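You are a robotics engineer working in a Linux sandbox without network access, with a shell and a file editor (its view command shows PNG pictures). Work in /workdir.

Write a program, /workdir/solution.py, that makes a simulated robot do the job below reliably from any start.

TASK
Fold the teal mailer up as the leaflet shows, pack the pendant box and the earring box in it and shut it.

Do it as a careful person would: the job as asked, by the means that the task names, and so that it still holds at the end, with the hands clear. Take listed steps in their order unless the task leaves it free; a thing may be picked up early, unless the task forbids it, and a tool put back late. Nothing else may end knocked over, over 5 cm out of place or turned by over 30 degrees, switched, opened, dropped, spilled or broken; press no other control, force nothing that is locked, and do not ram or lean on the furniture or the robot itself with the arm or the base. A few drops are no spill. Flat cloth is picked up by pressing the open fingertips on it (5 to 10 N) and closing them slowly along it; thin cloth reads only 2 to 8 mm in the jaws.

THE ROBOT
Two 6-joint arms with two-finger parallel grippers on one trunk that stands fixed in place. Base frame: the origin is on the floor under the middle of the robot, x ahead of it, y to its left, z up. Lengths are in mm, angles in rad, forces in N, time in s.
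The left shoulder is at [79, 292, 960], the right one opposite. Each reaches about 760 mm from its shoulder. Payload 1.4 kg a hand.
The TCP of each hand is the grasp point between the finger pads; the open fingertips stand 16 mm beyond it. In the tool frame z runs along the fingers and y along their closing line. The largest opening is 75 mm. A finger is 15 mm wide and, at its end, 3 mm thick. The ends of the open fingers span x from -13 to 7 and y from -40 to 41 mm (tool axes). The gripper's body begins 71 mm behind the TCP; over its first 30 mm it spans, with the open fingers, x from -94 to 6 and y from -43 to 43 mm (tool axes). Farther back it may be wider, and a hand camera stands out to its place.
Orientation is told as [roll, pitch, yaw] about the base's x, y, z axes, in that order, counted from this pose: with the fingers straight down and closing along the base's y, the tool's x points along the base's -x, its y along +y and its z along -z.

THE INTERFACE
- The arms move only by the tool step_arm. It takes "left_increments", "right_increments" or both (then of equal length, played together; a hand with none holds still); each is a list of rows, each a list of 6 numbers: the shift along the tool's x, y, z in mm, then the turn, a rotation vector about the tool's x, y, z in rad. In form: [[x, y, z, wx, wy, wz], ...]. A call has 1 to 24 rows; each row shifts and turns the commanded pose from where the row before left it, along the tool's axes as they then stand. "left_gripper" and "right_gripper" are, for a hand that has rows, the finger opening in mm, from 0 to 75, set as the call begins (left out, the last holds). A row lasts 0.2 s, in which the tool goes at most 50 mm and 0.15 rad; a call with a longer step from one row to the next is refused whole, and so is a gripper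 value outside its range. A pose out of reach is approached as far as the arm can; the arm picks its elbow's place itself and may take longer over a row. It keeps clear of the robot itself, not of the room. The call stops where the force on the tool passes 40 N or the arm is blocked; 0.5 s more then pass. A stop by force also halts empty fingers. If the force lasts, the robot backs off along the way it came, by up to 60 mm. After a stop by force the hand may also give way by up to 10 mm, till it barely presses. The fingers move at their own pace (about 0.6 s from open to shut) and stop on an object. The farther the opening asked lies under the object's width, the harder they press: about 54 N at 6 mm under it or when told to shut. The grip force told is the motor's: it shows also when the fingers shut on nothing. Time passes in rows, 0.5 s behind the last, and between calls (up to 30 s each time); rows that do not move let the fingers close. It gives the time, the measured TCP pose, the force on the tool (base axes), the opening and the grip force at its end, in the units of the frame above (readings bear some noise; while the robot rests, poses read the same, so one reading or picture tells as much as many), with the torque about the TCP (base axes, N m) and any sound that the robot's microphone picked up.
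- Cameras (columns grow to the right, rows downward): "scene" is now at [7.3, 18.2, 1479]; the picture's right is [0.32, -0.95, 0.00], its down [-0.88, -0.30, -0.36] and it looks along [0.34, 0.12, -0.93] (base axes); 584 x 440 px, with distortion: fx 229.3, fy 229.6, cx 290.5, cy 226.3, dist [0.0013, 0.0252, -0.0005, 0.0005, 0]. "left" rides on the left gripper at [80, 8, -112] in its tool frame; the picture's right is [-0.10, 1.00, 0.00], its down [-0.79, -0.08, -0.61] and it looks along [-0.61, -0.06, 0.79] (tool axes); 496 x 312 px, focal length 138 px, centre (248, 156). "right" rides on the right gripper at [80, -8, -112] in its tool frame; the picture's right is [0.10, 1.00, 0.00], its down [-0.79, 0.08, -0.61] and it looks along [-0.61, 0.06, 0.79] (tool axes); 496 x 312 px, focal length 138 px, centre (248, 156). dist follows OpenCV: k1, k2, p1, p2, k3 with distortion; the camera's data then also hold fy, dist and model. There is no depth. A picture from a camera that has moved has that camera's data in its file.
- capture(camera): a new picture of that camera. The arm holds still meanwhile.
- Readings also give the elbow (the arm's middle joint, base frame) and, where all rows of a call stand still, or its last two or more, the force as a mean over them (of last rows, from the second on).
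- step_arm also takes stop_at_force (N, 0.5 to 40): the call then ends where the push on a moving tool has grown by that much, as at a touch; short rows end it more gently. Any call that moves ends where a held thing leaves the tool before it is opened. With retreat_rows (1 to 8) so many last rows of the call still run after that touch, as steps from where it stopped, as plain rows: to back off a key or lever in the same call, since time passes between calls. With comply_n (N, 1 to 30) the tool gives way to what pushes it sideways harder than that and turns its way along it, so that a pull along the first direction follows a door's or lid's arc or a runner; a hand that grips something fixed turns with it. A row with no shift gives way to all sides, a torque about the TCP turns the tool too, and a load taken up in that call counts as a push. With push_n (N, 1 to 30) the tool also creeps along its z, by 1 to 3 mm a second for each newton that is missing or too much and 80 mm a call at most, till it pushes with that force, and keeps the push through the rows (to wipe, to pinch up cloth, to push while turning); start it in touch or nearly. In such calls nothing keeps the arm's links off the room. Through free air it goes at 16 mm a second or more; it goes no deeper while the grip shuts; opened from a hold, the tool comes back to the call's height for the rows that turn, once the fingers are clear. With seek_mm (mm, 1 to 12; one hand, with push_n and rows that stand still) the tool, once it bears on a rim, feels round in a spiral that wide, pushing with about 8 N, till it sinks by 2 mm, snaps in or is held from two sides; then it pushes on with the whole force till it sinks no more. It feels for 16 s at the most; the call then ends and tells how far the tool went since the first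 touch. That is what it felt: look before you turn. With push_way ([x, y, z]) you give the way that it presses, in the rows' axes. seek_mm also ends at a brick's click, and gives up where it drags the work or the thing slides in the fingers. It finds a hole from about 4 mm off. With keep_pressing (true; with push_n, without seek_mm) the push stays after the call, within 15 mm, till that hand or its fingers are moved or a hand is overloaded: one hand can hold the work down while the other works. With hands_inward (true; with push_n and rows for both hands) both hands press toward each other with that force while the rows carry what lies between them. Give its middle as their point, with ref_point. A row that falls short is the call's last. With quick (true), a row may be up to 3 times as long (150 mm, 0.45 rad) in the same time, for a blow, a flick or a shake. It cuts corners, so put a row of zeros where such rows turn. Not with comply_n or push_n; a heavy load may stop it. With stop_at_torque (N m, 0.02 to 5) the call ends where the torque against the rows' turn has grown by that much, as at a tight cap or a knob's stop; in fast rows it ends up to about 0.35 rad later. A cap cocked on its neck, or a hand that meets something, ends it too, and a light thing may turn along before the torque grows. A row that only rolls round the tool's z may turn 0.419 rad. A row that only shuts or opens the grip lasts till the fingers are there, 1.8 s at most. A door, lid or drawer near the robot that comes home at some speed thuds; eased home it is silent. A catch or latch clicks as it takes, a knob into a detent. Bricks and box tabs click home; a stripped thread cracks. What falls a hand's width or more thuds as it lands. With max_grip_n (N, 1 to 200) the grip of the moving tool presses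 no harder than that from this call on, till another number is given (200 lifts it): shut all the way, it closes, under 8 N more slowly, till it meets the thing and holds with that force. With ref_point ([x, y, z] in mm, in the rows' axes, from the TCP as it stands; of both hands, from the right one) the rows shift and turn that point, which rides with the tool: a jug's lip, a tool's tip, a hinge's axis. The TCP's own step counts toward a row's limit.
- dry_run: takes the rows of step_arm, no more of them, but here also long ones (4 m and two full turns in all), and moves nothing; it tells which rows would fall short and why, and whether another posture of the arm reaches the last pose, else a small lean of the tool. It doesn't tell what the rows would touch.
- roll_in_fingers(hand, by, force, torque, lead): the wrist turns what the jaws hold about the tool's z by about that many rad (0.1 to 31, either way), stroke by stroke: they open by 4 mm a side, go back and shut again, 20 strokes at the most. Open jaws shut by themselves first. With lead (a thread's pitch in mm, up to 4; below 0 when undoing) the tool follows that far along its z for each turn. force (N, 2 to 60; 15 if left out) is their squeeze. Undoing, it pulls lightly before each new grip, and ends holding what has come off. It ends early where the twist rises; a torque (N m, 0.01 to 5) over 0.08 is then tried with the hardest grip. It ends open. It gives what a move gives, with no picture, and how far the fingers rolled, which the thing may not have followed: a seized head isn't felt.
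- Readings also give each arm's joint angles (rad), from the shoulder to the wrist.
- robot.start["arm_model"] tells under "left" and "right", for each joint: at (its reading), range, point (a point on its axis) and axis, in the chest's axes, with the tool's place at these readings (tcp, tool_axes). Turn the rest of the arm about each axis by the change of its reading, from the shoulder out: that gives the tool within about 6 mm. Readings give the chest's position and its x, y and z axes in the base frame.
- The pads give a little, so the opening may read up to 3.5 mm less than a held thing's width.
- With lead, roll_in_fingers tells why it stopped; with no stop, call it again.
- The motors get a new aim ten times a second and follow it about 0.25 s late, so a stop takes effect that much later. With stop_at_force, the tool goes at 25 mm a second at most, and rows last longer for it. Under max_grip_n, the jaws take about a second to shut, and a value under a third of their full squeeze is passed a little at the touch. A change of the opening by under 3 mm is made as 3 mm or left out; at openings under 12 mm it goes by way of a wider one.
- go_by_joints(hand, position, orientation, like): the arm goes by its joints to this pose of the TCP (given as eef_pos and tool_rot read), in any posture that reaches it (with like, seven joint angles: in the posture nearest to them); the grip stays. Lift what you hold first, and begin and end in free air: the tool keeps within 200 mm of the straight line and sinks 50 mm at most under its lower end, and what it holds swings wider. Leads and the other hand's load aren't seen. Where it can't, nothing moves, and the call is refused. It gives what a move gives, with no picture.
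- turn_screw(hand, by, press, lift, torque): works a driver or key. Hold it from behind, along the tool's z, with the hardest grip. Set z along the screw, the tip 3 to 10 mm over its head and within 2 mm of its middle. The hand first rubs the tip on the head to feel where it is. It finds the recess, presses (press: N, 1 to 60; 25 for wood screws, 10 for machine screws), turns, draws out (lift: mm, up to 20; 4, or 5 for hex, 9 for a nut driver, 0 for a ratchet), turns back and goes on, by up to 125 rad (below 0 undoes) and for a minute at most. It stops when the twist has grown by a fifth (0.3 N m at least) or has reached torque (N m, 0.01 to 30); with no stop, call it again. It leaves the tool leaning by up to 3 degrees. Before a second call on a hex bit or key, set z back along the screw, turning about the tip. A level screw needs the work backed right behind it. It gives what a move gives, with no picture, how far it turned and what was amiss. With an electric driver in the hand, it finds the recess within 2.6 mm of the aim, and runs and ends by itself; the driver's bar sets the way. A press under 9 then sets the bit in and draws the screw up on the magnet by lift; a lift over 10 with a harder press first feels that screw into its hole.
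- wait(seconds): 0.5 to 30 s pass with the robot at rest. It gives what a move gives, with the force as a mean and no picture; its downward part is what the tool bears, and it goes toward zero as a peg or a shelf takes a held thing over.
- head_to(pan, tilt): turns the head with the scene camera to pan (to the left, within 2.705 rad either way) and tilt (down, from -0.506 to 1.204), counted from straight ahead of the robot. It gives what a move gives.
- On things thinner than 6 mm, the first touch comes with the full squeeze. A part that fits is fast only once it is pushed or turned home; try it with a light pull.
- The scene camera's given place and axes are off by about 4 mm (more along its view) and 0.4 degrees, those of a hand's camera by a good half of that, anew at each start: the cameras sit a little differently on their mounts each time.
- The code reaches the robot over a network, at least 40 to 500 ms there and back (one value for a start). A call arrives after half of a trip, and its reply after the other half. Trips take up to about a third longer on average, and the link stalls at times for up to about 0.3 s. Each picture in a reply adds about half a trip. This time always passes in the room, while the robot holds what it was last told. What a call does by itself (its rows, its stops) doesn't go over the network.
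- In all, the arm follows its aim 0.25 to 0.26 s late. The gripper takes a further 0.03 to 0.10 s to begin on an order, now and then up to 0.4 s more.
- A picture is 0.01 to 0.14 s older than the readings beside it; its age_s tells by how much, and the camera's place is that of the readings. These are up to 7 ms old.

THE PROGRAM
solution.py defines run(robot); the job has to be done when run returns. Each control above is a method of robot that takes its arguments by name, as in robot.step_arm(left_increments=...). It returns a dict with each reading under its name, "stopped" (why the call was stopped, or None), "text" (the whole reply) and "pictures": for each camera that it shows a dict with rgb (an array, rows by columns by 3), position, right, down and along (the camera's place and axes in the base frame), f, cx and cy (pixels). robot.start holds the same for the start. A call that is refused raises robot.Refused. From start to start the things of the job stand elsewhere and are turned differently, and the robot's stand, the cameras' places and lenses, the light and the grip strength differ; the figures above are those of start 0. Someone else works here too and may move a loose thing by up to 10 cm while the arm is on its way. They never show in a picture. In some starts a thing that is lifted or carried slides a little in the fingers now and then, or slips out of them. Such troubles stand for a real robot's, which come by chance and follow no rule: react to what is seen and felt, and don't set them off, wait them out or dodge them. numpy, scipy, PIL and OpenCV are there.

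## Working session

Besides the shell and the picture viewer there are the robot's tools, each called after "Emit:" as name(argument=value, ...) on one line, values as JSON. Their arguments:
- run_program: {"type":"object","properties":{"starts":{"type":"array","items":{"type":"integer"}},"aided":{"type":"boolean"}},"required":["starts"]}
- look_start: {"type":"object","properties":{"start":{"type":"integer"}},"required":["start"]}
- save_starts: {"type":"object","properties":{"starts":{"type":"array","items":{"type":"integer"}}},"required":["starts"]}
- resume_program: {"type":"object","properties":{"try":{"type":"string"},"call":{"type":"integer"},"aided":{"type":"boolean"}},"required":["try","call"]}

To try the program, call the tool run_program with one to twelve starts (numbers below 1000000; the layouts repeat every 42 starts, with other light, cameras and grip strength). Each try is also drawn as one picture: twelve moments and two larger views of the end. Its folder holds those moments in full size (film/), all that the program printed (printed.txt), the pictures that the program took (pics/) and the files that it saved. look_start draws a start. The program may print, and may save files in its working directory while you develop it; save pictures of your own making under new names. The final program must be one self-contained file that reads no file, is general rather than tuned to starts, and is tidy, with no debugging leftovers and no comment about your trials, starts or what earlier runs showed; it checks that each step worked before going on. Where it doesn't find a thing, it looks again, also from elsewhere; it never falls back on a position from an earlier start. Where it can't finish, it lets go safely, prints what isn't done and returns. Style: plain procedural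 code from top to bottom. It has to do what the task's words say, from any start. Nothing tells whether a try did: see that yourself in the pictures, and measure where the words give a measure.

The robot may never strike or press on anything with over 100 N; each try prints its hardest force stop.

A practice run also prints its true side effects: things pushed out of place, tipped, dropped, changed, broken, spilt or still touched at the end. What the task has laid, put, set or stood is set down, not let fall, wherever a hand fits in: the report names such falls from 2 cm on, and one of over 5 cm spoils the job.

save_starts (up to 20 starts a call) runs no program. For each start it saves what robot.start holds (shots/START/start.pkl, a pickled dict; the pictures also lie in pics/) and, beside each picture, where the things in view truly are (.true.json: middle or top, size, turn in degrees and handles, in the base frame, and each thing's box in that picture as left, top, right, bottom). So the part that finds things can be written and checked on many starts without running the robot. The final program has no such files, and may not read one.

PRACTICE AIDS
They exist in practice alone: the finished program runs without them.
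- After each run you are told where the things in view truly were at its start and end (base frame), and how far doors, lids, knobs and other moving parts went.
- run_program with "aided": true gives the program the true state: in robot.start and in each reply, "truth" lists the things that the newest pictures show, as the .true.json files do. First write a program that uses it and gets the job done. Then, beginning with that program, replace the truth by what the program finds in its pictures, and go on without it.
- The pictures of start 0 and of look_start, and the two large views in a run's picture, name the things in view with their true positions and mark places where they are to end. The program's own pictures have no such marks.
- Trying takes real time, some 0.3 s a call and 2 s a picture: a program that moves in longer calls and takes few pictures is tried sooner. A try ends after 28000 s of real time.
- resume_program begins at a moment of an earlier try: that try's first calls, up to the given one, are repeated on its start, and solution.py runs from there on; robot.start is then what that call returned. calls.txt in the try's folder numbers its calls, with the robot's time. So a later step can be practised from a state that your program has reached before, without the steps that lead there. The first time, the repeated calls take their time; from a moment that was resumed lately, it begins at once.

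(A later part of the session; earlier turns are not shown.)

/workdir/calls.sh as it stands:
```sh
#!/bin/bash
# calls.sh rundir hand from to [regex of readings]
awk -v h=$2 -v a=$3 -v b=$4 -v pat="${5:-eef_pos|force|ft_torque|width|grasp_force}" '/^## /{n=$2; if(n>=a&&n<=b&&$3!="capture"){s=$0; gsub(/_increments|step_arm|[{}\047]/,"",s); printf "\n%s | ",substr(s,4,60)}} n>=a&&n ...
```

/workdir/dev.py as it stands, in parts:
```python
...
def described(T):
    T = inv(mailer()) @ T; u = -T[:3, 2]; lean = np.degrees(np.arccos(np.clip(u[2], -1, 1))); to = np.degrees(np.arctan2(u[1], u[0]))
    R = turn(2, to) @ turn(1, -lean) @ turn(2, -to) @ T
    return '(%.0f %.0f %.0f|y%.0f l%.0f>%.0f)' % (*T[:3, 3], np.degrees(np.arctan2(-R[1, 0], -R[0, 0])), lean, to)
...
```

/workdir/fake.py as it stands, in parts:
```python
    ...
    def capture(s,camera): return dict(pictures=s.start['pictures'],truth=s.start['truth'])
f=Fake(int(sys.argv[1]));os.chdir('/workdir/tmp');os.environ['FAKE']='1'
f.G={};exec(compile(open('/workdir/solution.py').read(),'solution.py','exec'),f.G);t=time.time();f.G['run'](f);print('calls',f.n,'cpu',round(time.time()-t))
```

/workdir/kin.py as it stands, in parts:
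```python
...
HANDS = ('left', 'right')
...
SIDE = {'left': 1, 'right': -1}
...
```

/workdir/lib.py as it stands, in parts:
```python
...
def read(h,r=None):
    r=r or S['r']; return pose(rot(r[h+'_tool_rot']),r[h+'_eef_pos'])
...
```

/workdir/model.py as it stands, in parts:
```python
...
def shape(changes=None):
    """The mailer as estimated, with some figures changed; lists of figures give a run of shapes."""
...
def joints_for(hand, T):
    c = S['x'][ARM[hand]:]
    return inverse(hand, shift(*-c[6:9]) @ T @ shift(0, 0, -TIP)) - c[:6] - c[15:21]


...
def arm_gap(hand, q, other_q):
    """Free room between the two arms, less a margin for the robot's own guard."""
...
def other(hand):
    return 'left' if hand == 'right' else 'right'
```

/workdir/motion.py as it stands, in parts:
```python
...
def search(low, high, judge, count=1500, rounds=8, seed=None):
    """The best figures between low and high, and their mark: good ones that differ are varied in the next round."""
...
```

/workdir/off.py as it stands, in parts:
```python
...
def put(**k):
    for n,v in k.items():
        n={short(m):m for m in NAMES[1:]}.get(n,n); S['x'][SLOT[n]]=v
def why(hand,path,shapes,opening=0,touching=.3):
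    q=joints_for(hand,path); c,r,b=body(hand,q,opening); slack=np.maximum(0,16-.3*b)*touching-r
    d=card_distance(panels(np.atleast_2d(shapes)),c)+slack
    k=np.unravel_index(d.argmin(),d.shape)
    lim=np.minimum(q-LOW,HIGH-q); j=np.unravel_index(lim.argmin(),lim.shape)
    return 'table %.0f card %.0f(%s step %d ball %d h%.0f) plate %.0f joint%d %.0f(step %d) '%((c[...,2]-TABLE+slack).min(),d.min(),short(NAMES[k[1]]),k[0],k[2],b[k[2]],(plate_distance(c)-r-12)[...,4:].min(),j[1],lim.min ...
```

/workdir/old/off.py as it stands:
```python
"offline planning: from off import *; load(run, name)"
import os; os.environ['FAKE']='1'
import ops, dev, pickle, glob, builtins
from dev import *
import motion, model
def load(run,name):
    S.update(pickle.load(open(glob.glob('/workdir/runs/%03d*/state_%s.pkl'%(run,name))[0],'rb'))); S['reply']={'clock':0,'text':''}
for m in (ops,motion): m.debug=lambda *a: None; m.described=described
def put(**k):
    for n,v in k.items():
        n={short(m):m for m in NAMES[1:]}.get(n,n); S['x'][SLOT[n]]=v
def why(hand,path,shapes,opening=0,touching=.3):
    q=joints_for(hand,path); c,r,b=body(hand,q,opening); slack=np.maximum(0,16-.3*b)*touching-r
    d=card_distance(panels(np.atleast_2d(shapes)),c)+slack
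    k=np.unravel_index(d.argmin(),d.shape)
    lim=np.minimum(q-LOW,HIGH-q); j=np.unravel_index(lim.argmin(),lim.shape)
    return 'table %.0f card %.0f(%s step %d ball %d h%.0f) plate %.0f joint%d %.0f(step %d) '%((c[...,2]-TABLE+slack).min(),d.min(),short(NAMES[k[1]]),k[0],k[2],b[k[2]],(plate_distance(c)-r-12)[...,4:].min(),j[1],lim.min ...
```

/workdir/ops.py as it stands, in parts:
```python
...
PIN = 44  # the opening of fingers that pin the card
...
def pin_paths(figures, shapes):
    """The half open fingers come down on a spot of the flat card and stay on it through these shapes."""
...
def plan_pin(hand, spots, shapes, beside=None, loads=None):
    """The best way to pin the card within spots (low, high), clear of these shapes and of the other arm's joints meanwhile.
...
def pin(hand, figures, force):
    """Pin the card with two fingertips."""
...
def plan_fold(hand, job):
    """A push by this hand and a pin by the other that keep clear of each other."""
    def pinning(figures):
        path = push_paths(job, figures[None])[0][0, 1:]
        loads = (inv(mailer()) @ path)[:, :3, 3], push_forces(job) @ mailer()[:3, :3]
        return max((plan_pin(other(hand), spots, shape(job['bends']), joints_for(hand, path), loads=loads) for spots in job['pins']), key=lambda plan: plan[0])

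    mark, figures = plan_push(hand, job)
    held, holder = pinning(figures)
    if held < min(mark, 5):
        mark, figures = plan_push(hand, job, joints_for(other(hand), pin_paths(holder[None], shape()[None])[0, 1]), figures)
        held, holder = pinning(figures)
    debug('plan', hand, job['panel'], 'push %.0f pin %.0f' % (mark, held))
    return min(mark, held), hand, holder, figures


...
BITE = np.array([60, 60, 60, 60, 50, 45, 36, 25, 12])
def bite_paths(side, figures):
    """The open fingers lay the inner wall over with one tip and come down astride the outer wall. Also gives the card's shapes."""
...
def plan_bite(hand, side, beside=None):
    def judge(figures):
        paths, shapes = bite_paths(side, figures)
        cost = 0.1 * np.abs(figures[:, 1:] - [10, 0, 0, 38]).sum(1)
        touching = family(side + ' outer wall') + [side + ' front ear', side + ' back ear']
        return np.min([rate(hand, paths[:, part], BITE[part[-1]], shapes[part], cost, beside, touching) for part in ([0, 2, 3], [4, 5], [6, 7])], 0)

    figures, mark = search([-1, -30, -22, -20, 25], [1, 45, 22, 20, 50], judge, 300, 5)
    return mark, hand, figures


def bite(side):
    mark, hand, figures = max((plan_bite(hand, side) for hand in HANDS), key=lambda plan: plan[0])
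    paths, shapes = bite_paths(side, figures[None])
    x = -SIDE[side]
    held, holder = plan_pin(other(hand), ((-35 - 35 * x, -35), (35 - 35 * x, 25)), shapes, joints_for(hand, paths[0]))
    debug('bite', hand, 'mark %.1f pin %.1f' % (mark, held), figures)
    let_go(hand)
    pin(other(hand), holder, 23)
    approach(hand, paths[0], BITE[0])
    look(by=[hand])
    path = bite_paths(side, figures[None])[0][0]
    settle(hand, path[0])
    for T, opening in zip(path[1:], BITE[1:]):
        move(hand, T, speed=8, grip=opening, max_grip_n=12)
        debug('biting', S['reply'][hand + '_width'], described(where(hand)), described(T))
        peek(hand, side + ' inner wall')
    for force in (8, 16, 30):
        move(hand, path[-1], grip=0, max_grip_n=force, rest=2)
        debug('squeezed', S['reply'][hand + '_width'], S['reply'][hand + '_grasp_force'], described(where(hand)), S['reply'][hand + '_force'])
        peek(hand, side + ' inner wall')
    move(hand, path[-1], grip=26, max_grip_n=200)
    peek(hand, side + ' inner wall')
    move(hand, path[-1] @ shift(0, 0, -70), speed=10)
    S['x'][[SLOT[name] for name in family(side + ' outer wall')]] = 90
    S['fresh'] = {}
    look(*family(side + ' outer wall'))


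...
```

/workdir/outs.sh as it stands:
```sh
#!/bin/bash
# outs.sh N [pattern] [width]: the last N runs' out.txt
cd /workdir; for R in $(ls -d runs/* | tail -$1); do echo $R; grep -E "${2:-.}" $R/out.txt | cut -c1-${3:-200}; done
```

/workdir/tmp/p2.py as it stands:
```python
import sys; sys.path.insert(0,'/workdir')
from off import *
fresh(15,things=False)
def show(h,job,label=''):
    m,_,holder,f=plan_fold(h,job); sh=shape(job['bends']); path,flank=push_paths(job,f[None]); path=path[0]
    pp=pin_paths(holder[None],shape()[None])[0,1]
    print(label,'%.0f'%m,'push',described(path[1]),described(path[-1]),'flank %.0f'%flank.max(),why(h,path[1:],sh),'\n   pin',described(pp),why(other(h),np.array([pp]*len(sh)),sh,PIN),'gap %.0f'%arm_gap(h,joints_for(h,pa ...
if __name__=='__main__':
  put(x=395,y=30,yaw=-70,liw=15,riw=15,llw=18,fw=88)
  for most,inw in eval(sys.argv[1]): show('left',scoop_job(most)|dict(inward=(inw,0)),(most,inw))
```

```bash
cd /workdir; cat > tmp/p4.py <<'E'
import sys; sys.path.insert(0,'/workdir/tmp')
from p2 import *
put(liw=15,riw=15,llw=25,fw=88,bw=88,lfe=85,lbe=85,rfe=85,rbe=85,low=55)
for side,x,y,yaw in eval(sys.argv[1]):
    put(x=x,y=y,yaw=yaw)
    if side=='right': put(low=90,lwt=90,liw=90,row=55)
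    for h in [side]:
        m,_,f=plan_bite(h,side); p,sh=bite_paths(side,f[None]); p=p[0]
        print(side,x,y,yaw,h,'%.0f'%m,f)
        for part in ([0,2,3],[4,5],[6,7]): print('    ',part,why(h,p[part],sh[part],BITE[part[-1]]))
        s=-SIDE[side]
        for spots in (((-35-35*s,-35),(35-35*s,25)),((-150*s,-30),(-105*s,30))):
          hm,holder=plan_pin(other(h),np.sort(spots,0),sh,joints_for(h,p)); pp=pin_paths(holder[None],shape()[None])[0,1]
          print('   pin %.0f'%hm,described(pp),why(other(h),np.array([pp]*len(sh)),sh,PIN),'gap %.0f'%arm_gap(h,joints_for(h,p),joints_for(other(h),pp)).min(),flush=True)
E
export OMP_NUM_THREADS=1 OPENBLAS_NUM_THREADS=1; (python3 tmp/p4.py "('left',400,45,-71),('right',400,45,-71)" > tmp/o1.txt &  python3 tmp/p4.py "('left',430,45,-88),('right',430,45,-88)" > tmp/o2.txt; wait); cat tmp/o1.txt tmp/o2.txt
```

```text
left 400 45 -71 left -5 [ 0.4 36.9 16.5 16.5 28.1]
     [0, 2, 3] table 66 card 4(liw step 1 ball 13 h2) plate 5 joint2 17(step 0) 
     [4, 5] table 51 card 3(liw step 0 ball 13 h2) plate 40 joint2 40(step 0) 
     [6, 7] table 32 card -1(low step 0 ball 38 h28) plate 36 joint2 47(step 1) 
   pin -12 (21 -7 7|y178 l45>-2) table 8 card 1(rlw step 0 ball 8 h200) plate 178 joint4 45(step 0)  gap 17
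   pin 14 (131 -11 4|y26 l6>26) table 8 card 5(row step 0 ball 17 h2) plate 169 joint2 38(step 0)  gap 41
right 400 45 -71 right 2 [  1.   14.3 -20.   -3.2  36.9]
     [0, 2, 3] table 58 card 6(riw step 1 ball 14 h2) plate 103 joint4 50(step 0) 
     [4, 5] table 51 card 4(row step 0 ball 13 h2) plate 88 joint2 54(step 1) 
     [6, 7] table 34 card -1(rwt step 0 ball 37 h28) plate 84 joint2 50(step 0) 
   pin -19 (-68 23 7|y143 l40>143) table 8 card -2(bw step 0 ball 37 h28) plate 192 joint5 43(step 0)  gap 61
   pin -18 (-108 -8 6|y175 l34>175) table 8 card 12(low step 0 ball 13 h2) plate 80 joint5 5(step 0)  gap 86
left 430 45 -88 left 0 [ 0.9 30.1  1.8  1.2 35.8]
     [0, 2, 3] table 58 card 5(liw step 2 ball 13 h2) plate 70 joint2 41(step 1) 
     [4, 5] table 50 card 3(liw step 0 ball 13 h2) plate 74 joint2 47(step 0) 
     [6, 7] table 32 card -1(low step 0 ball 38 h28) plate 75 joint2 56(step 1) 
   pin -5 (26 -2 7|y176 l44>-4) table 8 card 3(l step 0 ball 8 h200) plate 171 joint4 53(step 0)  gap 17
   pin 14 (135 -8 3|y20 l4>20) table 8 card 5(row step 0 ball 17 h2) plate 188 joint5 28(step 0)  gap 36
right 430 45 -88 right 2 [  0.9  13.4 -21.8  -2.9  38.1]
     [0, 2, 3] table 57 card 6(riw step 1 ball 14 h2) plate 84 joint4 53(step 0) 
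     [4, 5] table 50 card 4(row step 0 ball 13 h2) plate 83 joint2 55(step 1) 
     [6, 7] table 34 card -1(row step 0 ball 31 h20) plate 83 joint2 46(step 0) 
   pin -21 (-70 17 7|y-180 l47>-180) table 1 card -3(lbe step 0 ball 37 h28) plate 194 joint5 20(step 0)  gap 82
   pin -14 (-108 -10 6|y-180 l33>-180) table 8 card 13(low step 0 ball 14 h2) plate 167 joint5 23(step 0)  gap 84
```

```bash
cd /workdir; python3 - <<'E'
s=open('ops.py').read()
s=s.replace("""    mark, hand, figures = max((plan_bite(hand, side) for hand in HANDS), key=lambda plan: plan[0])""","""    mark, hand, figures = plan_bite(side, side)""")
s=s.replace("plan_pin(other(hand), ((-35 - 35 * x, -35), (35 - 35 * x, 25)), shapes,","plan_pin(other(hand), ((-128 * x - 22, -30), (-128 * x + 22, 30)), shapes,")
s=s.replace("pin(other(hand), holder, 23)","pin(other(hand), holder, 20)")
s=s.replace("figures, mark = search([-1, -30, -22, -20, 25], [1, 45, 22, 20, 50], judge, 300, 5)","figures, mark = search([-1, -30, -22, -20, 25], [1, 45, 22, 20, 50], judge, 300, 7)")
open('ops.py','w').write(s)
E
./mk.sh kin.py model.py motion.py vision.py ops.py dev.py x1.py
```

```text
(no output)
```

Emit:
run_program(starts=[57,65,52,70], aided=true)

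```text
start 57: the program ran to its end; ended at 105 s after 72 calls; force stops 0; side effects: none; picture: runs/068_start57/film.png
truly, at the start (base frame, mm): teal mailer middle [446.0, 45.0, 741.0], turned -75.0 degrees; pendant box middle [646.0, -106.0, 762.0], turned -159.0 degrees; teal mailer inside top [450.0, 46.0, 743.0], turned -75.0 degrees; earring box middle [674.0, -192.0, 761.0], turned -159.0 degrees; teal mailer left front ear middle [339.0, 133.0, 741.0], turned to -0.0 degrees (shut 90.0, open 0.0); teal mailer front wall middle [366.0, 24.0, 741.0], turned to 0.0 degrees (shut 90.0, open 0.0); teal mailer left outer wall middle [415.0, 166.0, 741.0], turned to -0.0 degrees (shut 90.0, open 0.0); teal mailer left wall top middle [406.0, 200.0, 741.0], turned to -0.0 degrees (shut 90.0, open 0.0); teal mailer left inner wall middle [398.0, 233.0, 741.0], turned to -0.0 degrees (shut 90.0, open 0.0); teal mailer left back ear middle [497.0, 175.0, 741.0], turned to 0.0 degrees (shut 90.0, open 0.0); teal mailer right front ear middle [396.0, -84.0, 741.0], turned to -0.0 degrees (shut 90.0, open 0.0); teal mailer back wall middle [527.0, 66.0, 741.0], turned to -0.0 degrees (shut 90.0, open 0.0); teal mailer right outer wall middle [478.0, -76.0, 741.0], turned to -0.0 degrees (shut 90.0, open 0.0); teal mailer left lid wing middle [579.0, 188.0, 741.0], turned to 0.0 degrees (shut 90.0, open 0.0); teal mailer right wall top middle [487.0, -110.0, 741.0], turned to -0.0 degrees (shut 90.0, open 0.0); teal mailer right back ear middle [554.0, -43.0, 741.0], turned to 0.0 degrees (shut 90.0, open 0.0)
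truly, at the end (base frame, mm): teal mailer middle [405.0, 42.0, 742.0], turned -75.0 degrees; pendant box middle [646.0, -106.0, 762.0], turned -159.0 degrees; teal mailer inside top [408.0, 43.0, 743.0], turned -75.0 degrees; earring box middle [674.0, -192.0, 761.0], turned -159.0 degrees; teal mailer left wall top middle [363.0, 197.0, 742.0], turned to 1.2 degrees (shut 90.0, open 0.0); teal mailer left inner wall middle [355.0, 229.0, 750.0], turned to 13.8 degrees (shut 90.0, open 0.0); teal mailer left outer wall middle [372.0, 163.0, 742.0], turned to -0.0 degrees (shut 90.0, open 0.0); teal mailer left front ear middle [297.0, 130.0, 742.0], turned to 0.0 degrees (shut 90.0, open 0.0); teal mailer left back ear middle [454.0, 172.0, 742.0], turned to 0.0 degrees (shut 90.0, open 0.0); teal mailer front wall middle [325.0, 21.0, 742.0], turned to 0.1 degrees (shut 90.0, open 0.0); teal mailer back wall middle [485.0, 64.0, 742.0], turned to -0.0 degrees (shut 90.0, open 0.0); teal mailer left lid wing middle [536.0, 186.0, 742.0], turned to 0.0 degrees (shut 90.0, open 0.0); teal mailer lid middle [563.0, 85.0, 742.0], turned to 0.0 degrees (shut 90.0, open 0.0); teal mailer right front ear middle [355.0, -87.0, 742.0], turned to 0.0 degrees (shut 90.0, open 0.0); teal mailer right outer wall middle [437.0, -78.0, 742.0], turned to -0.0 degrees (shut 90.0, open 0.0); teal mailer right back ear middle [512.0, -45.0, 742.0], turned to 0.0 degrees (shut 90.0, open 0.0)
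truly, parts that move: teal mailer left front ear turns from 90 (shut) to 0 (open) degrees: -0 at the start, -0 to -0 on the way, 0 at the end; teal mailer front wall turns from 90 (shut) to 0 (open) degrees: 0 at the start, 0 to 0.1 on the way, 0.1 at the end; teal mailer left outer wall turns from 90 (shut) to 0 (open) degrees: -0 at the start, -0.2 to 0.3 on the way, -0 at the end; teal mailer left wall top turns from 90 (shut) to 0 (open) degrees: -0 at the start, -0 to 12.4 on the way, 1.2 at the end; teal mailer left inner wall turns from 90 (shut) to 0 (open) degrees: -0 at the start, -0 to 39.2 on the way, 13.8 at the end; teal mailer left back ear turns from 90 (shut) to 0 (open) degrees: 0 at the start, 0 to 0 on the way, 0 at the end; teal mailer right front ear turns from 90 (shut) to 0 (open) degrees: -0 at the start, -0 to -0 on the way, 0 at the end; teal mailer back wall turns from 90 (shut) to 0 (open) degrees: -0 at the start, -0.1 to 0.1 on the way, -0 at the end

start 65: the program ran to its end; ended at 156 s after 87 calls; force stops 1, the hardest at 47 N; side effects: parcel back is still touched; picture: runs/068_start65/film.png
truly, at the start (base frame, mm): teal mailer middle [398.0, 44.0, 741.0], turned -64.0 degrees; pendant box middle [700.0, -108.0, 762.0], turned 169.0 degrees; teal mailer inside top [402.0, 46.0, 743.0], turned -64.0 degrees; earring box middle [679.0, -195.0, 761.0], turned 169.0 degrees; teal mailer left outer wall middle [343.0, 156.0, 741.0], turned to -0.0 degrees (shut 90.0, open 0.0); teal mailer left wall top middle [327.0, 187.0, 741.0], turned to -0.0 degrees (shut 90.0, open 0.0); teal mailer left back ear middle [421.0, 181.0, 741.0], turned to 0.0 degrees (shut 90.0, open 0.0); teal mailer left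 inner wall middle [312.0, 218.0, 741.0], turned to -0.0 degrees (shut 90.0, open 0.0); teal mailer left front ear middle [275.0, 109.0, 741.0], turned to -0.0 degrees (shut 90.0, open 0.0); teal mailer back wall middle [473.0, 81.0, 741.0], turned to -0.0 degrees (shut 90.0, open 0.0); teal mailer left lid wing middle [499.0, 212.0, 741.0], turned to 0.0 degrees (shut 90.0, open 0.0); teal mailer right front ear middle [376.0, -93.0, 741.0], turned to -0.0 degrees (shut 90.0, open 0.0); teal mailer front wall middle [324.0, 7.0, 741.0], turned to 0.0 degrees (shut 90.0, open 0.0); teal mailer lid middle [546.0, 118.0, 741.0], turned to -0.0 degrees (shut 90.0, open 0.0); teal mailer right outer wall middle [454.0, -68.0, 741.0], turned to -0.0 degrees (shut 90.0, open 0.0); teal mailer right wall top middle [470.0, -99.0, 741.0], turned to -0.0 degrees (shut 90.0, open 0.0)
truly, at the end (base frame, mm): teal mailer middle [433.0, 38.0, 741.0], turned -53.0 degrees; pendant box middle [700.0, -108.0, 762.0], turned 169.0 degrees; teal mailer inside top [436.0, 41.0, 743.0], turned -53.0 degrees; earring box middle [679.0, -195.0, 761.0], turned 169.0 degrees; teal mailer back wall middle [499.0, 89.0, 741.0], turned to 0.0 degrees (shut 90.0, open 0.0); teal mailer right front ear middle [437.0, -100.0, 748.0], turned to 0.0 degrees (shut 90.0, open 0.0); teal mailer front wall middle [368.0, -11.0, 748.0], turned to 12.4 degrees (shut 90.0, open 0.0); teal mailer lid middle [564.0, 138.0, 742.0], turned to 0.1 degrees (shut 90.0, open 0.0); teal mailer left back ear middle [430.0, 177.0, 742.0], turned to 0.4 degrees (shut 90.0, open 0.0); teal mailer right back ear middle [566.0, -2.0, 742.0], turned to 0.7 degrees (shut 90.0, open 0.0); teal mailer left lid wing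 middle [501.0, 221.0, 747.0], turned to 14.3 degrees (shut 90.0, open 0.0); teal mailer right outer wall middle [509.0, -61.0, 742.0], turned to 0.0 degrees (shut 90.0, open 0.0); teal mailer right lid wing middle [627.0, 54.0, 742.0], turned to 0.6 degrees (shut 90.0, open 0.0); teal mailer left outer wall middle [357.0, 138.0, 742.0], turned to 0.2 degrees (shut 90.0, open 0.0); teal mailer right wall top middle [530.0, -89.0, 742.0], turned to 0.2 degrees (shut 90.0, open 0.0); teal mailer tuck flap middle [626.0, 185.0, 742.0], turned to 0.2 degrees (shut 90.0, open 0.0)
truly, parts that move: teal mailer left outer wall turns from 90 (shut) to 0 (open) degrees: -0 at the start, -0.2 to 0.3 on the way, 0.2 at the end; teal mailer left wall top turns from 90 (shut) to 0 (open) degrees: -0 at the start, -0 to 11.8 on the way, 0.9 at the end; teal mailer left back ear turns from 90 (shut) to 0 (open) degrees: 0 at the start, 0 to 0.4 on the way, 0.4 at the end; teal mailer left inner wall turns from 90 (shut) to 0 (open) degrees: -0 at the start, -0 to 14.4 on the way, 13.7 at the end; teal mailer left front ear turns from 90 (shut) to 0 (open) degrees: -0 at the start, -0 to -0 on the way, 0 at the end; teal mailer back wall turns from 90 (shut) to 0 (open) degrees: -0 at the start, -0.1 to 0.1 on the way, 0 at the end; teal mailer left lid wing turns from 90 (shut) to 0 (open) degrees: 0 at the start, 0 to 39 on the way, 14.3 at the end; teal mailer right front ear turns from 90 (shut) to 0 (open) degrees: -0 at the start, -0 to -0 on the way, 0 at the end

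start 52: the program ran to its end; ended at 241 s after 137 calls; force stops 1, the hardest at 40 N; side effects: parcel is still touched; parcel front is still touched; picture: runs/068_start52/film.png
truly, at the start (base frame, mm): teal mailer middle [327.0, 35.0, 741.0], turned -63.0 degrees; pendant box middle [607.0, -185.0, 762.0], turned -72.0 degrees; teal mailer inside top [331.0, 37.0, 743.0], turned -63.0 degrees; earring box middle [694.0, -161.0, 761.0], turned -72.0 degrees; teal mailer left front ear middle [203.0, 98.0, 741.0], turned to -0.0 degrees (shut 90.0, open 0.0); teal mailer left outer wall middle [270.0, 146.0, 741.0], turned to -0.0 degrees (shut 90.0, open 0.0); teal mailer front wall middle [254.0, -3.0, 741.0], turned to 0.0 degrees (shut 90.0, open 0.0); teal mailer left wall top middle [254.0, 177.0, 741.0], turned to -0.0 degrees (shut 90.0, open 0.0); teal mailer left back ear middle [348.0, 173.0, 741.0], turned to 0.0 degrees (shut 90.0, open 0.0); teal mailer left inner wall middle [239.0, 208.0, 741.0], turned to -0.0 degrees (shut 90.0, open 0.0); teal mailer back wall middle [401.0, 73.0, 741.0], turned to -0.0 degrees (shut 90.0, open 0.0); teal mailer right front ear middle [306.0, -102.0, 741.0], turned to -0.0 degrees (shut 90.0, open 0.0); teal mailer right outer wall middle [385.0, -76.0, 741.0], turned to -0.0 degrees (shut 90.0, open 0.0); teal mailer right inner wall middle [416.0, -137.0, 741.0], turned to -0.0 degrees (shut 90.0, open 0.0); teal mailer right wall top middle [400.0, -107.0, 741.0], turned to -0.0 degrees (shut 90.0, open 0.0); teal mailer left lid wing middle [425.0, 204.0, 741.0], turned to 0.0 degrees (shut 90.0, open 0.0)
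truly, at the end (base frame, mm): teal mailer middle [414.0, 40.0, 743.0], turned -64.0 degrees; pendant box middle [608.0, -184.0, 762.0], turned -72.0 degrees; teal mailer inside top [417.0, 42.0, 745.0], turned -64.0 degrees; earring box middle [695.0, -161.0, 761.0], turned -72.0 degrees; teal mailer back wall middle [489.0, 76.0, 741.0], turned to 2.1 degrees (shut 90.0, open 0.0); teal mailer right front ear middle [392.0, -95.0, 758.0], turned to -0.0 degrees (shut 90.0, open 0.0); teal mailer front wall middle [342.0, 6.0, 759.0], turned to 23.8 degrees (shut 90.0, open 0.0); teal mailer left back ear middle [438.0, 177.0, 742.0], turned to 0.9 degrees (shut 90.0, open 0.0); teal mailer lid middle [562.0, 112.0, 742.0], turned to 0.0 degrees (shut 90.0, open 0.0); teal mailer left outer wall middle [359.0, 153.0, 744.0], turned to 0.6 degrees (shut 90.0, open 0.0); teal mailer left lid wing middle [516.0, 206.0, 747.0], turned to 12.5 degrees (shut 90.0, open 0.0); teal mailer right outer wall middle [468.0, -72.0, 744.0], turned to 0.5 degrees (shut 90.0, open 0.0); teal mailer right back ear middle [536.0, -26.0, 742.0], turned to 0.7 degrees (shut 90.0, open 0.0); teal mailer left wall top middle [344.0, 184.0, 744.0], turned to 0.2 degrees (shut 90.0, open 0.0); teal mailer right wall top middle [483.0, -104.0, 744.0], turned to 1.7 degrees (shut 90.0, open 0.0); teal mailer left front ear middle [294.0, 108.0, 758.0], turned to 0.1 degrees (shut 90.0, open 0.0)
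truly, parts that move: teal mailer left front ear turns from 90 (shut) to 0 (open) degrees: -0 at the start, -0 to 0.1 on the way, 0.1 at the end; teal mailer left outer wall turns from 90 (shut) to 0 (open) degrees: -0 at the start, -0.2 to 0.6 on the way, 0.6 at the end; teal mailer front wall turns from 90 (shut) to 0 (open) degrees: 0 at the start, 0 to 38.3 on the way, 23.8 at the end; teal mailer left wall top turns from 90 (shut) to 0 (open) degrees: -0 at the start, -0 to 13.9 on the way, 0.2 at the end; teal mailer left back ear turns from 90 (shut) to 0 (open) degrees: 0 at the start, 0 to 0.9 on the way, 0.9 at the end; teal mailer left inner wall turns from 90 (shut) to 0 (open) degrees: -0 at the start, -0.1 to 35.5 on the way, 11.8 at the end; teal mailer back wall turns from 90 (shut) to 0 (open) degrees: -0 at the start, -0.1 to 2.1 on the way, 2.1 at the end; teal mailer right front ear turns from 90 (shut) to 0 (open) degrees: -0 at the start, -0 to -0 on the way, -0 at the end

start 70: the program ran to its end; ended at 1012 s after 624 calls; force stops 1, the hardest at 40 N; side effects: parcel is still touched; parcel left front ear is still touched; picture: runs/068_start70/film.png
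truly, at the start (base frame, mm): teal mailer middle [366.0, 82.0, 741.0], turned -67.0 degrees; pendant box middle [650.0, -121.0, 762.0], turned -123.0 degrees; teal mailer inside top [369.0, 83.0, 743.0], turned -67.0 degrees; earring box middle [722.0, -174.0, 761.0], turned -123.0 degrees; teal mailer front wall middle [289.0, 50.0, 741.0], turned to 0.0 degrees (shut 90.0, open 0.0); teal mailer left front ear middle [247.0, 154.0, 741.0], turned to -0.0 degrees (shut 90.0, open 0.0); teal mailer left outer wall middle [317.0, 197.0, 741.0], turned to -0.0 degrees (shut 90.0, open 0.0); teal mailer right inner wall middle [440.0, -97.0, 741.0], turned to -0.0 degrees (shut 90.0, open 0.0); teal mailer right front ear middle [334.0, -53.0, 741.0], turned to -0.0 degrees (shut 90.0, open 0.0); teal mailer back wall middle [442.0, 114.0, 741.0], turned to -0.0 degrees (shut 90.0, open 0.0); teal mailer right wall top middle [427.0, -66.0, 741.0], turned to -0.0 degrees (shut 90.0, open 0.0); teal mailer left wall top middle [304.0, 229.0, 741.0], turned to -0.0 degrees (shut 90.0, open 0.0); teal mailer left back ear middle [397.0, 217.0, 741.0], turned to 0.0 degrees (shut 90.0, open 0.0); teal mailer right outer wall middle [414.0, -33.0, 741.0], turned to -0.0 degrees (shut 90.0, open 0.0); teal mailer left inner wall middle [291.0, 261.0, 741.0], turned to -0.0 degrees (shut 90.0, open 0.0); teal mailer right back ear middle [484.0, 10.0, 741.0], turned to 0.0 degrees (shut 90.0, open 0.0)
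truly, at the end (base frame, mm): teal mailer middle [413.0, 35.0, 741.0], turned -61.0 degrees; pendant box middle [650.0, -121.0, 762.0], turned -123.0 degrees; teal mailer inside top [417.0, 37.0, 743.0], turned -61.0 degrees; earring box middle [722.0, -174.0, 761.0], turned -123.0 degrees; teal mailer left front ear middle [346.0, 95.0, 772.0], turned to 102.8 degrees (shut 90.0, open 0.0); teal mailer left outer wall middle [353.0, 145.0, 742.0], turned to 0.2 degrees (shut 90.0, open 0.0); teal mailer left back ear middle [404.0, 133.0, 777.0], turned to 87.4 degrees (shut 90.0, open 0.0); teal mailer left wall top middle [336.0, 175.0, 742.0], turned to 0.0 degrees (shut 90.0, open 0.0); teal mailer back wall middle [467.0, 64.0, 772.0], turned to 72.6 degrees (shut 90.0, open 0.0); teal mailer front wall middle [367.0, 10.0, 773.0], turned to 88.0 degrees (shut 90.0, open 0.0); teal mailer right outer wall middle [473.0, -75.0, 742.0], turned to 0.1 degrees (shut 90.0, open 0.0); teal mailer left inner wall middle [320.0, 204.0, 749.0], turned to 13.2 degrees (shut 90.0, open 0.0); teal mailer right back ear middle [526.0, -30.0, 768.0], turned to -19.4 degrees (shut 90.0, open 0.0); teal mailer right front ear middle [416.0, -91.0, 771.0], turned to -15.0 degrees (shut 90.0, open 0.0); teal mailer left lid wing middle [433.0, 165.0, 851.0], turned to 14.8 degrees (shut 90.0, open 0.0); teal mailer right wall top middle [490.0, -105.0, 742.0], turned to 1.0 degrees (shut 90.0, open 0.0)
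truly, parts that move: teal mailer front wall turns from 90 (shut) to 0 (open) degrees: 0 at the start, 0 to 151.1 on the way, 88 at the end; teal mailer left front ear turns from 90 (shut) to 0 (open) degrees: -0 at the start, -44.1 to 103.1 on the way, 102.8 at the end; teal mailer left outer wall turns from 90 (shut) to 0 (open) degrees: -0 at the start, -0.2 to 0.8 on the way, 0.2 at the end; teal mailer right inner wall turns from 90 (shut) to 0 (open) degrees: -0 at the start, -0.5 to 34.3 on the way, 11.4 at the end; teal mailer right front ear turns from 90 (shut) to 0 (open) degrees: -0 at the start, -44.1 to 0.2 on the way, -15 at the end; teal mailer back wall turns from 90 (shut) to 0 (open) degrees: -0 at the start, -0.1 to 152.3 on the way, 72.6 at the end; teal mailer right wall top turns from 90 (shut) to 0 (open) degrees: -0 at the start, -0.1 to 14.1 on the way, 1 at the end; teal mailer left wall top turns from 90 (shut) to 0 (open) degrees: -0 at the start, -0.1 to 13.3 on the way, 0 at the end
```

```bash
cd /workdir; ./outs.sh 4 "==|look|peek|Trouble|Error|END|SOUND|stopped" 110 | grep -v "look [0-9/]* *$" | awk '{$1=$1};1' | cut -c1-100 | awk '/runs/{n=0} n++<12 || 1' | wc; ./outs.sh 4 "Trouble|Error|END|SOUND|stopped" 150
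```

```text
    135     978    5248
runs/068_start52
 240.5 stopped: stopped in row 4 (left hand): the force on the tool passed its limit at 40 N (the readings are from after the stop); the commanded pos
    raise Trouble('a hand met something' if reply['stopped'] else 'a pose was out of reach')
<run_path>.Trouble: a hand met something
 240.5 END real 303 cpu 31
runs/068_start57
    raise Trouble('no hand can reach the ' + name)
<run_path>.Trouble: no hand can reach the left lid wing
 104.8 END real 170 cpu 14
runs/068_start65
 155.8 stopped: stopped in row 7 (right hand): the force on the tool passed its limit at 47 N (the readings are from after the stop); the commanded po
    raise Trouble('a hand met something' if reply['stopped'] else 'a pose was out of reach')
<run_path>.Trouble: a hand met something
 155.8 END real 218 cpu 24
runs/068_start70
1011.4 stopped: stopped in row 6 (left hand): the force on the tool passed its limit at 40 N (the readings are from after the stop); the commanded pos
    raise Trouble('a hand met something' if reply['stopped'] else 'a pose was out of reach')
<run_path>.Trouble: a hand met something
1011.4 END real 1260 cpu 159
```

```bash
cd /workdir; cat > show.sh <<'E'
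#!/bin/bash
# show.sh rundir from_time to_time [width]
cd /workdir; awk -v a=${2:-0} -v b=${3:-9999} '/^ *[0-9]+\.[0-9] /{t=$1} t>=a&&t<=b' runs/$1*/out.txt | grep -v '^  File\|^    [a-z~^]\|^ *[~^]*$\|Traceback\|look [0-9/]* *$' | awk '{$1=$1};1' | sed 's/, /,/g; s/\.0\b//g' | cut -c1-${4:-150}
E
chmod +x show.sh; ./show.sh 068_start65 95; echo; ./show.sh 068_start52 150; echo;  ./show.sh 068_start70 150
```

```text
100.1 lever left llw 43 [ 2.6 2.3 -1.3] [64.8 16.6 59.2 8.2 57.4 0. ] [ 2.4 -0.3 -5. ]
102.5 look 130/136 llw 14 at 399,35,742,-66 t0 WRONG liw 18(14)
102.5 == 59 lift front wall
109.4 look 183/194 WRONG liw 18(14)
120.1 lever left fw 50 [ 1. -3.9 -2.1] [67.3 9.3 66.7 4. 64.8 0.1] [ 0.4 2.3 -3.3]
122.7 look 141/155 fw 10 at 402,35,742,-65 t0 WRONG liw 18(14)
122.7 == 72 fold
122.7 plan right front wall push 9 pin 12
139.3 pin left (-7 86 2|y142 l31>141) 16.1 [-0.2,0.7,19.5] 43.7
147.7 push right (60 -112 7|y-177 l38>-44) (60 -68 49|y-164 l40>-57) (60 -6 25|y-161 l46>-34)
155.8 stopped: stopped in row 7 (right hand): the force on the tool passed its limit at 47 N (the readings are from after the stop); the commanded pos
<run_path>.Trouble: a hand met something
155.8 == 87
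155.8 END real 218 cpu 24

151.7 look 121/125 llw 12 at 397,33,742,-65 t0
151.7 == 90 lift front wall
173.5 lever left fw 50 [ 0.2 1.8 -1.1] [69. 15.2 67. 5.3 65. 0. ] [ 0.5 1.8 -4.2]
176.5 look 144/156 fw 6 at 404,34,742,-65 t0 off [-11.2 2.7 0.3]
199 lever left fw 59 [-0.2 2.6 0.7] [65. 14.1 63.2 4.8 61.2 0. ] [ 2. 1. -4.9]
202.1 look 136/145 fw 12 at 408,36,742,-66 t0
202.1 == 121 fold
202.1 plan right front wall push 10 pin 12
221.5 pin left (-23 51 -3|y149 l33>146) 22.3 [2,-3.4,21.1] 43.8
230.7 push right (53 -112 7|y-5 l34>-55) (53 -67 50|y-4 l32>-60) (53 -6 24|y12 l36>-47)
240.5 stopped: stopped in row 4 (left hand): the force on the tool passed its limit at 40 N (the readings are from after the stop); the commanded pose
<run_path>.Trouble: a hand met something
240.5 == 137
240.5 END real 303 cpu 31

152.6 look 186/195 WRONG liw 17(13)
167.7 lever left llw 49 [ 2.9 1.2 -0. ] [52.1 2.9 51. 0. 50.9 0. ] [ 5.9 -3.8 -7.7]
170.7 look 129/146 at 385,51,742,-69 t0 WRONG llw 6(0)
177.2 look 186/189 WRONG llw 6(0)
194.9 lever left llw 50 [ 4.7 -0.6 1.7] [51.3 0.4 50.7 0. 50.6 0.1] [11.8 -4.1 -8. ]
198 look 132/147 at 382,46,742,-70 t0 WRONG llw 7(0)
219.4 lever left llw 49 [2. 0.8 0.1] [60.3 12.2 58.8 5. 57. 0. ] [ 4.7 -2.1 -5.8]
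222.4 look 139/149 llw 7 at 380,43,742,-70 t0
243.8 lever left llw 53 [ 4.1 1.7 -0.2] [56. 10.6 55. 5.1 53.3 0. ] [ 1.4 -2.8 -6.4]
246.8 look 129/141 llw 15 at 380,35,742,-71 t0
246.8 == 141 slide
246.8 slide [395. 45. -69.] [382.3 42.5 -69.9] 2.3 left 14.6
255.3 look 161/174 off [-10.8 3.1 0.4]
259.2 pin left (7 46 0|y-34 l1>120) 10 [0.3,-0.1,12.7] 44.3
260.7 look 193/210 at 387,35,742,-70 t0
264.3 look 196/210 at 395,35,742,-69 t0
268.5 == 156 lift front wall
288 lever left fw 50 [-0.5 -0.3 -1. ] [68.5 11.9 67.5 6. 65.2 0. ] [ 1.2 1.8 -2.7]
291.1 look 152/164 fw 8 at 398,36,742,-69 t0
312.5 lever left fw 59 [-1.2 4.9 2.9] [69.2 11.7 65.8 0. 65.6 0.1] [ 5.2 4.3 -2.5]
315.6 look 157/168 at 407,38,742,-69 t0
336.3 lever left fw 59 [0.9 4.8 1.7] [68. 9. 66.7 2. 65.1 0.1] [ 3.6 1.2 -2.4]
339.5 look 162/169 fw 11 at 413,40,742,-69 t0
339.5 == 200 fold
339.5 plan right front wall push 8 pin 12
355.8 pin left (-51 56 2|y-22 l42>156) 20.7 [0.8,-0.6,19.5] 44
364 push right (46 -112 8|y176 l41>-38) (46 -70 49|y172 l38>-24) (46 -7 25|y-173 l38>-6)
377 got (45 -113 8|y176 l42>-37)(47 -85 45|y171 l37>-21)(44 -14 28|y-174 l38>-4) [-9.1,-0.8,15.3]
peek fw 143 lfe -17 rfe -17 at 424,41,741,-64 t0
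383.8 look 244/258 fw 83 lfe -6 rfe -6 off [-12.8 6.4 0.2] WRONG lfe -2(-6) rfe -2(-6)
383.8 == 222 slide
383.8 slide [400. 45. -71.] [405.6 46.2 -67.4] 2 left 14.3
400.8 look 190/223 WRONG rfe -2(-6)
405.9 pin left (-2 34 -0|y108 l2>-50) 13.8 [0.2,0.1,13.7] 44
410.5 look 182/203 WRONG llw 48(15)
421.8 == 249 slide
421.8 slide [400. 45. -71.] [405.5 45.6 -67.4] 2.2 left 14.7
435.2 pin left (1 45 -2|y-46 l1>106) 15 [3.3,-2.3,14.5] 43.9
439.9 look 199/217 at 420,39,741,-64 t0
450.8 == 274 fold
450.8 plan right front wall push 14 pin 11
477.8 pin left (-74 56 1|y154 l36>153) 17.9 [1.8,-0.1,19.7] 44
486.4 push right (0 -62 47|y165 l54>-46) (0 -35 45|y158 l54>-39) (0 -10 23|y150 l45>-14)
499.2 got (0 -61 49|y166 l55>-46)(2 -23 54|y159 l56>-42)(-4 -1 31|y151 l47>-16) [-6.7,4.8,11.3]
peek fw 150 lfe -38 rfe -38
506.4 look 217/263 fw 73 lfe -20 rfe -20 off [-15.4 6.6 0.4] WRONG lfe -5(-20) rfe -4(-20)
506.4 == 297 slide
506.4 slide [400. 45. -71.] [402.8 45.3 -67.3] 2.1 left 14
528.9 pin left (-30 50 -0|y50 l2>-112) 13.9 [-0.1,0.7,12.6] 43.9
543.3 == 324 slide
543.3 slide [400. 45. -71.] [402.6 44.5 -67.3] 1.9 left 14.4
554.7 pin left (-2 48 -2|y-5 l4>170) 15.9 [1.8,-1.7,14.5] 43.8
569.5 == 350 fold
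569.5 plan right front wall push 14 pin 13
589.2 pin left (-18 87 -2|y142 l23>140) 21.1 [0.8,-1.8,20.4] 44
598.6 push right (2 -68 44|y174 l48>-55) (2 -38 46|y154 l37>-70) (2 -10 21|y180 l31>-74)
612.3 got (1 -67 46|y174 l49>-55)(-1 -25 54|y154 l41>-71)(-1 -9 22|y180 l31>-73) [-0.7,0.1,12.6]
peek fw 89
619.4 look 265/291 fw 71
619.4 == 375 slide
619.4 slide [400. 45. -71.] [401.9 45.8 -67.3] 2.1 left 14.3
642.6 pin left (-1 53 -1|y34 l6>-143) 13.6 [1.8,-0.8,14.6] 43.9
643.8 look 191/211 rfe -19
658.5 == 403 slide
658.5 slide [400. 45. -71.] [401.7 45.2 -67.3] 1.9 left 14.4
669.6 pin left (-0 38 -1|y93 l2>-77) 10 [1.9,-1.3,11.5] 43.9
670.8 look 179/208 WRONG fw 77(72)
674 look 182/203 WRONG fw 77(72)
677.3 look 184/207 WRONG fw 77(72)
680.6 look 183/206 WRONG fw 77(72)
685 == 427 fold
685 plan left lid push 13 pin 10
697.8 look 200/215 off [-18. 7.1 0.3] WRONG riw 15(11)
706.5 pin right (44 -11 -1|y92 l34>-88) 18.9 [1.8,0.8,13.7] 44.4
713.4 push left (-98 169 7|y78 l62>172) (-78 141 79|y84 l78>170) (-78 44 120|y80 l82>173)
726.3 got (-101 167 4|y78 l61>171)(-81 136 71|y85 l76>170)(-79 42 114|y81 l82>173) [2.9,2.1,-2.4]
peek bw 96 l 6 llw 18
733.4 look 221/255 bw 45 l 1 WRONG lfe -14(-19) riw 16(11)
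733.4 == 452 fold
733.4 plan left lid push 9 pin 5
748.7 look 184/201 WRONG riw 16(11)
754.6 pin right (148 -22 1|y-4 l27>-3) 16.5 [2.8,0.3,18.7] 44.4
760 look 126/139 WRONG riw 16(11)
760 push left (-66 110 52|y67 l83>157) (-66 54 79|y70 l76>146) (-66 -17 38|y39 l66>141)
775.9 got (-65 111 52|y67 l83>157)(-66 54 79|y71 l76>146)(-63 -16 48|y42 l68>142) [5.8,-2.4,15.3]
peek bw 150 l 4 lbe -30 llw 16 rbe -30 at 410,36,741,-60 t0
783.9 look 199/247 bw 89 l 0 lbe -20 llw 15 rbe -20 off [-17.7 4.4 -0.1] WRONG lbe -1(-20) riw 16(11)
783.9 == 478 slide
783.9 slide [400. 45. -71.] [396.1 42.7 -65.6] 5.8 left 12.4
804.6 look 234/268 fw 73 off [-18.7 6.9 -0.1]
811.1 pin left (-4 -20 1|y90 l20>-89) 15.9 [3.1,-1.9,13.1] 43.5
823.2 look 117/163 fw 68 lfe -16 rfe -16 WRONG fw 73(68)
827.6 == 507 slide
827.6 slide [400. 45. -71.] [396.3 44.4 -66.2] 8.5 left 12.7
834.2 look 100/119 fw 71 bw 87
840.3 pin left (22 -15 1|y-7 l8>169) 12.6 [2.5,-2.2,11.7] 43.5
848.2 look 160/178 bw 81
851.8 look 161/196 bw 74
856.1 == 532 fold
856.1 plan left left back ear push 10 pin 13
870.1 look 177/212 WRONG riw 16(11)
877.3 pin right (70 -1 0|y157 l18>-21) 18.2 [0.8,0.4,16] 44.2
884.9 look 136/151 lbe -17 WRONG riw 16(11)
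884.9 push left (-123 63 17|y74 l57>151) (-103 25 26|y118 l40>-141) (-61 39 22|y133 l45>-120)
897.1 got (-123 64 16|y74 l57>151)(-102 22 24|y117 l39>-143)(-63 41 21|y133 l45>-120) [-1.7,0.6,2.1]
peek bw 72 lbe 155
903 look 294/336 lbe 88
903 == 557 slide
903 slide [400. 45. -71.] [394.9 42.7 -66. ] 9.9 left 13.6
926.8 pin left (-1 -3 0|y20 l0>168) 14.9 [2.2,-0.8,13.4] 44.3
931.7 look 138/159 at 411,36,741,-62 t0
943 == 586 slide
943 slide [400. 45. -71.] [396.5 42.8 -66.3] 8.7 left 13.8
953 pin left (-6 10 -1|y4 l2>164) 15.9 [-1.1,1.9,12.8] 44.3
969 == 611 fold
969 plan left left front ear push -6 pin 13
989.7 look 175/191 WRONG riw 15(11)
994.3 pin right (31 5 3|y-5 l35>-4) 10 [-0.5,-0.5,12.2] 44.5
1002.5 push left (-125 -76 13|y-26 l7>-130) (-107 -26 29|y-26 l33>-172) (-65 -27 29|y-36 l25>-158)
1011.4 stopped: stopped in row 6 (left hand): the force on the tool passed its limit at 40 N (the readings are from after the stop); the commanded pos
<run_path>.Trouble: a hand met something
1011.4 == 624
1011.4 END real 1260 cpu 159
```

```bash
cd /workdir
python3 - <<'E'
import cv2,glob,numpy as np
ims=[]
for r in ('65','52','70'):
    i=cv2.imread('runs/068_start%s/film.png'%r); print(i.shape); h=i.shape[0]
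    ims.append(i[int(h*.58):])
cv2.imwrite('tmp/a.png',np.vstack([cv2.resize(i,(1300,int(1300*i.shape[0]/i.shape[1]))) for i in ims]))
E
./calls.sh 068_start65 right 83 87 "eef_pos|force"; ./calls.sh 068_start52 right 133 137 "eef_pos|force";./calls.sh 068_start52 left 135 137 "eef_pos|force"; ./calls.sh 068_start70 left 621 624 "eef_pos|force"
```

```text
(1000, 1280, 3)
(1000, 1280, 3)
(1000, 1280, 3)

83  right: 1  | [304.4, -80.3, 764.6] [-0.4, -0.2, 1.6] 
84  right: 1  | [306.7, -78.8, 765.1] [-0.8, 0.4, 0.9] 
85  right: 3  | [319.8, -72.1, 761.9] [-3.3, -1.6, 2.3] 
86  right: 8, left: 8  | [342.8, -68.4, 789.4] [-11.4, -9.6, 4.3] 
87  right: 8, left: 8  | [371.6, -76.9, 761.3] [-1.1, 0.1, 2.1] stopped in row 7 (right hand): the force on the tool passed its limit at 47 N (the readings are from 

133  right: 1  | [303.7, -62.2, 782.3] [-0.1, 0.7, 1.9] 
134  right: 1  | [302.2, -63.1, 781.7] [-0.6, -0.1, 1.7] 
135  right: 3  | [316.8, -58.5, 776.1] [-1.8, -0.4, 2.2] 
136  right: 8, left: 8  | [334.1, -51.2, 804.2] [-13.1, -10.7, 6.6] 
137  right: 8, left: 8  | [332.0, -50.2, 797.5] [1.0, 1.1, -1.9] stopped in row 4 (left hand): the force on the tool passed its limit at 40 N (the readings are from  

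135  right: 3  | [447.1, 83.3, 755.3] [1.4, -3.4, 22.0] 
136  right: 8, left: 8  | [446.5, 82.3, 755.5] [5.4, -2.7, 20.8] 
137  right: 8, left: 8  | [453.2, 83.9, 762.1] [3.0, 2.4, 5.8] stopped in row 4 (left hand): the force on the tool passed its limit at 40 N (the readings are from  

621  left: 1  | [271.1, 97.6, 769.2] [-0.5, 0.1, 1.2] 
622  left: 3  | [280.8, 102.7, 770.3] [-0.4, -0.5, -2.0] 
623  left: 9, right: 9  | [325.3, 121.6, 782.7] [-2.7, 3.1, 0.5] 
624  left: 6, right: 6  | [343.5, 115.2, 787.2] [1.6, 0.3, 1.2] stopped in row 6 (left hand): the force on the tool passed its limit at 40 N (the readings are from  
```

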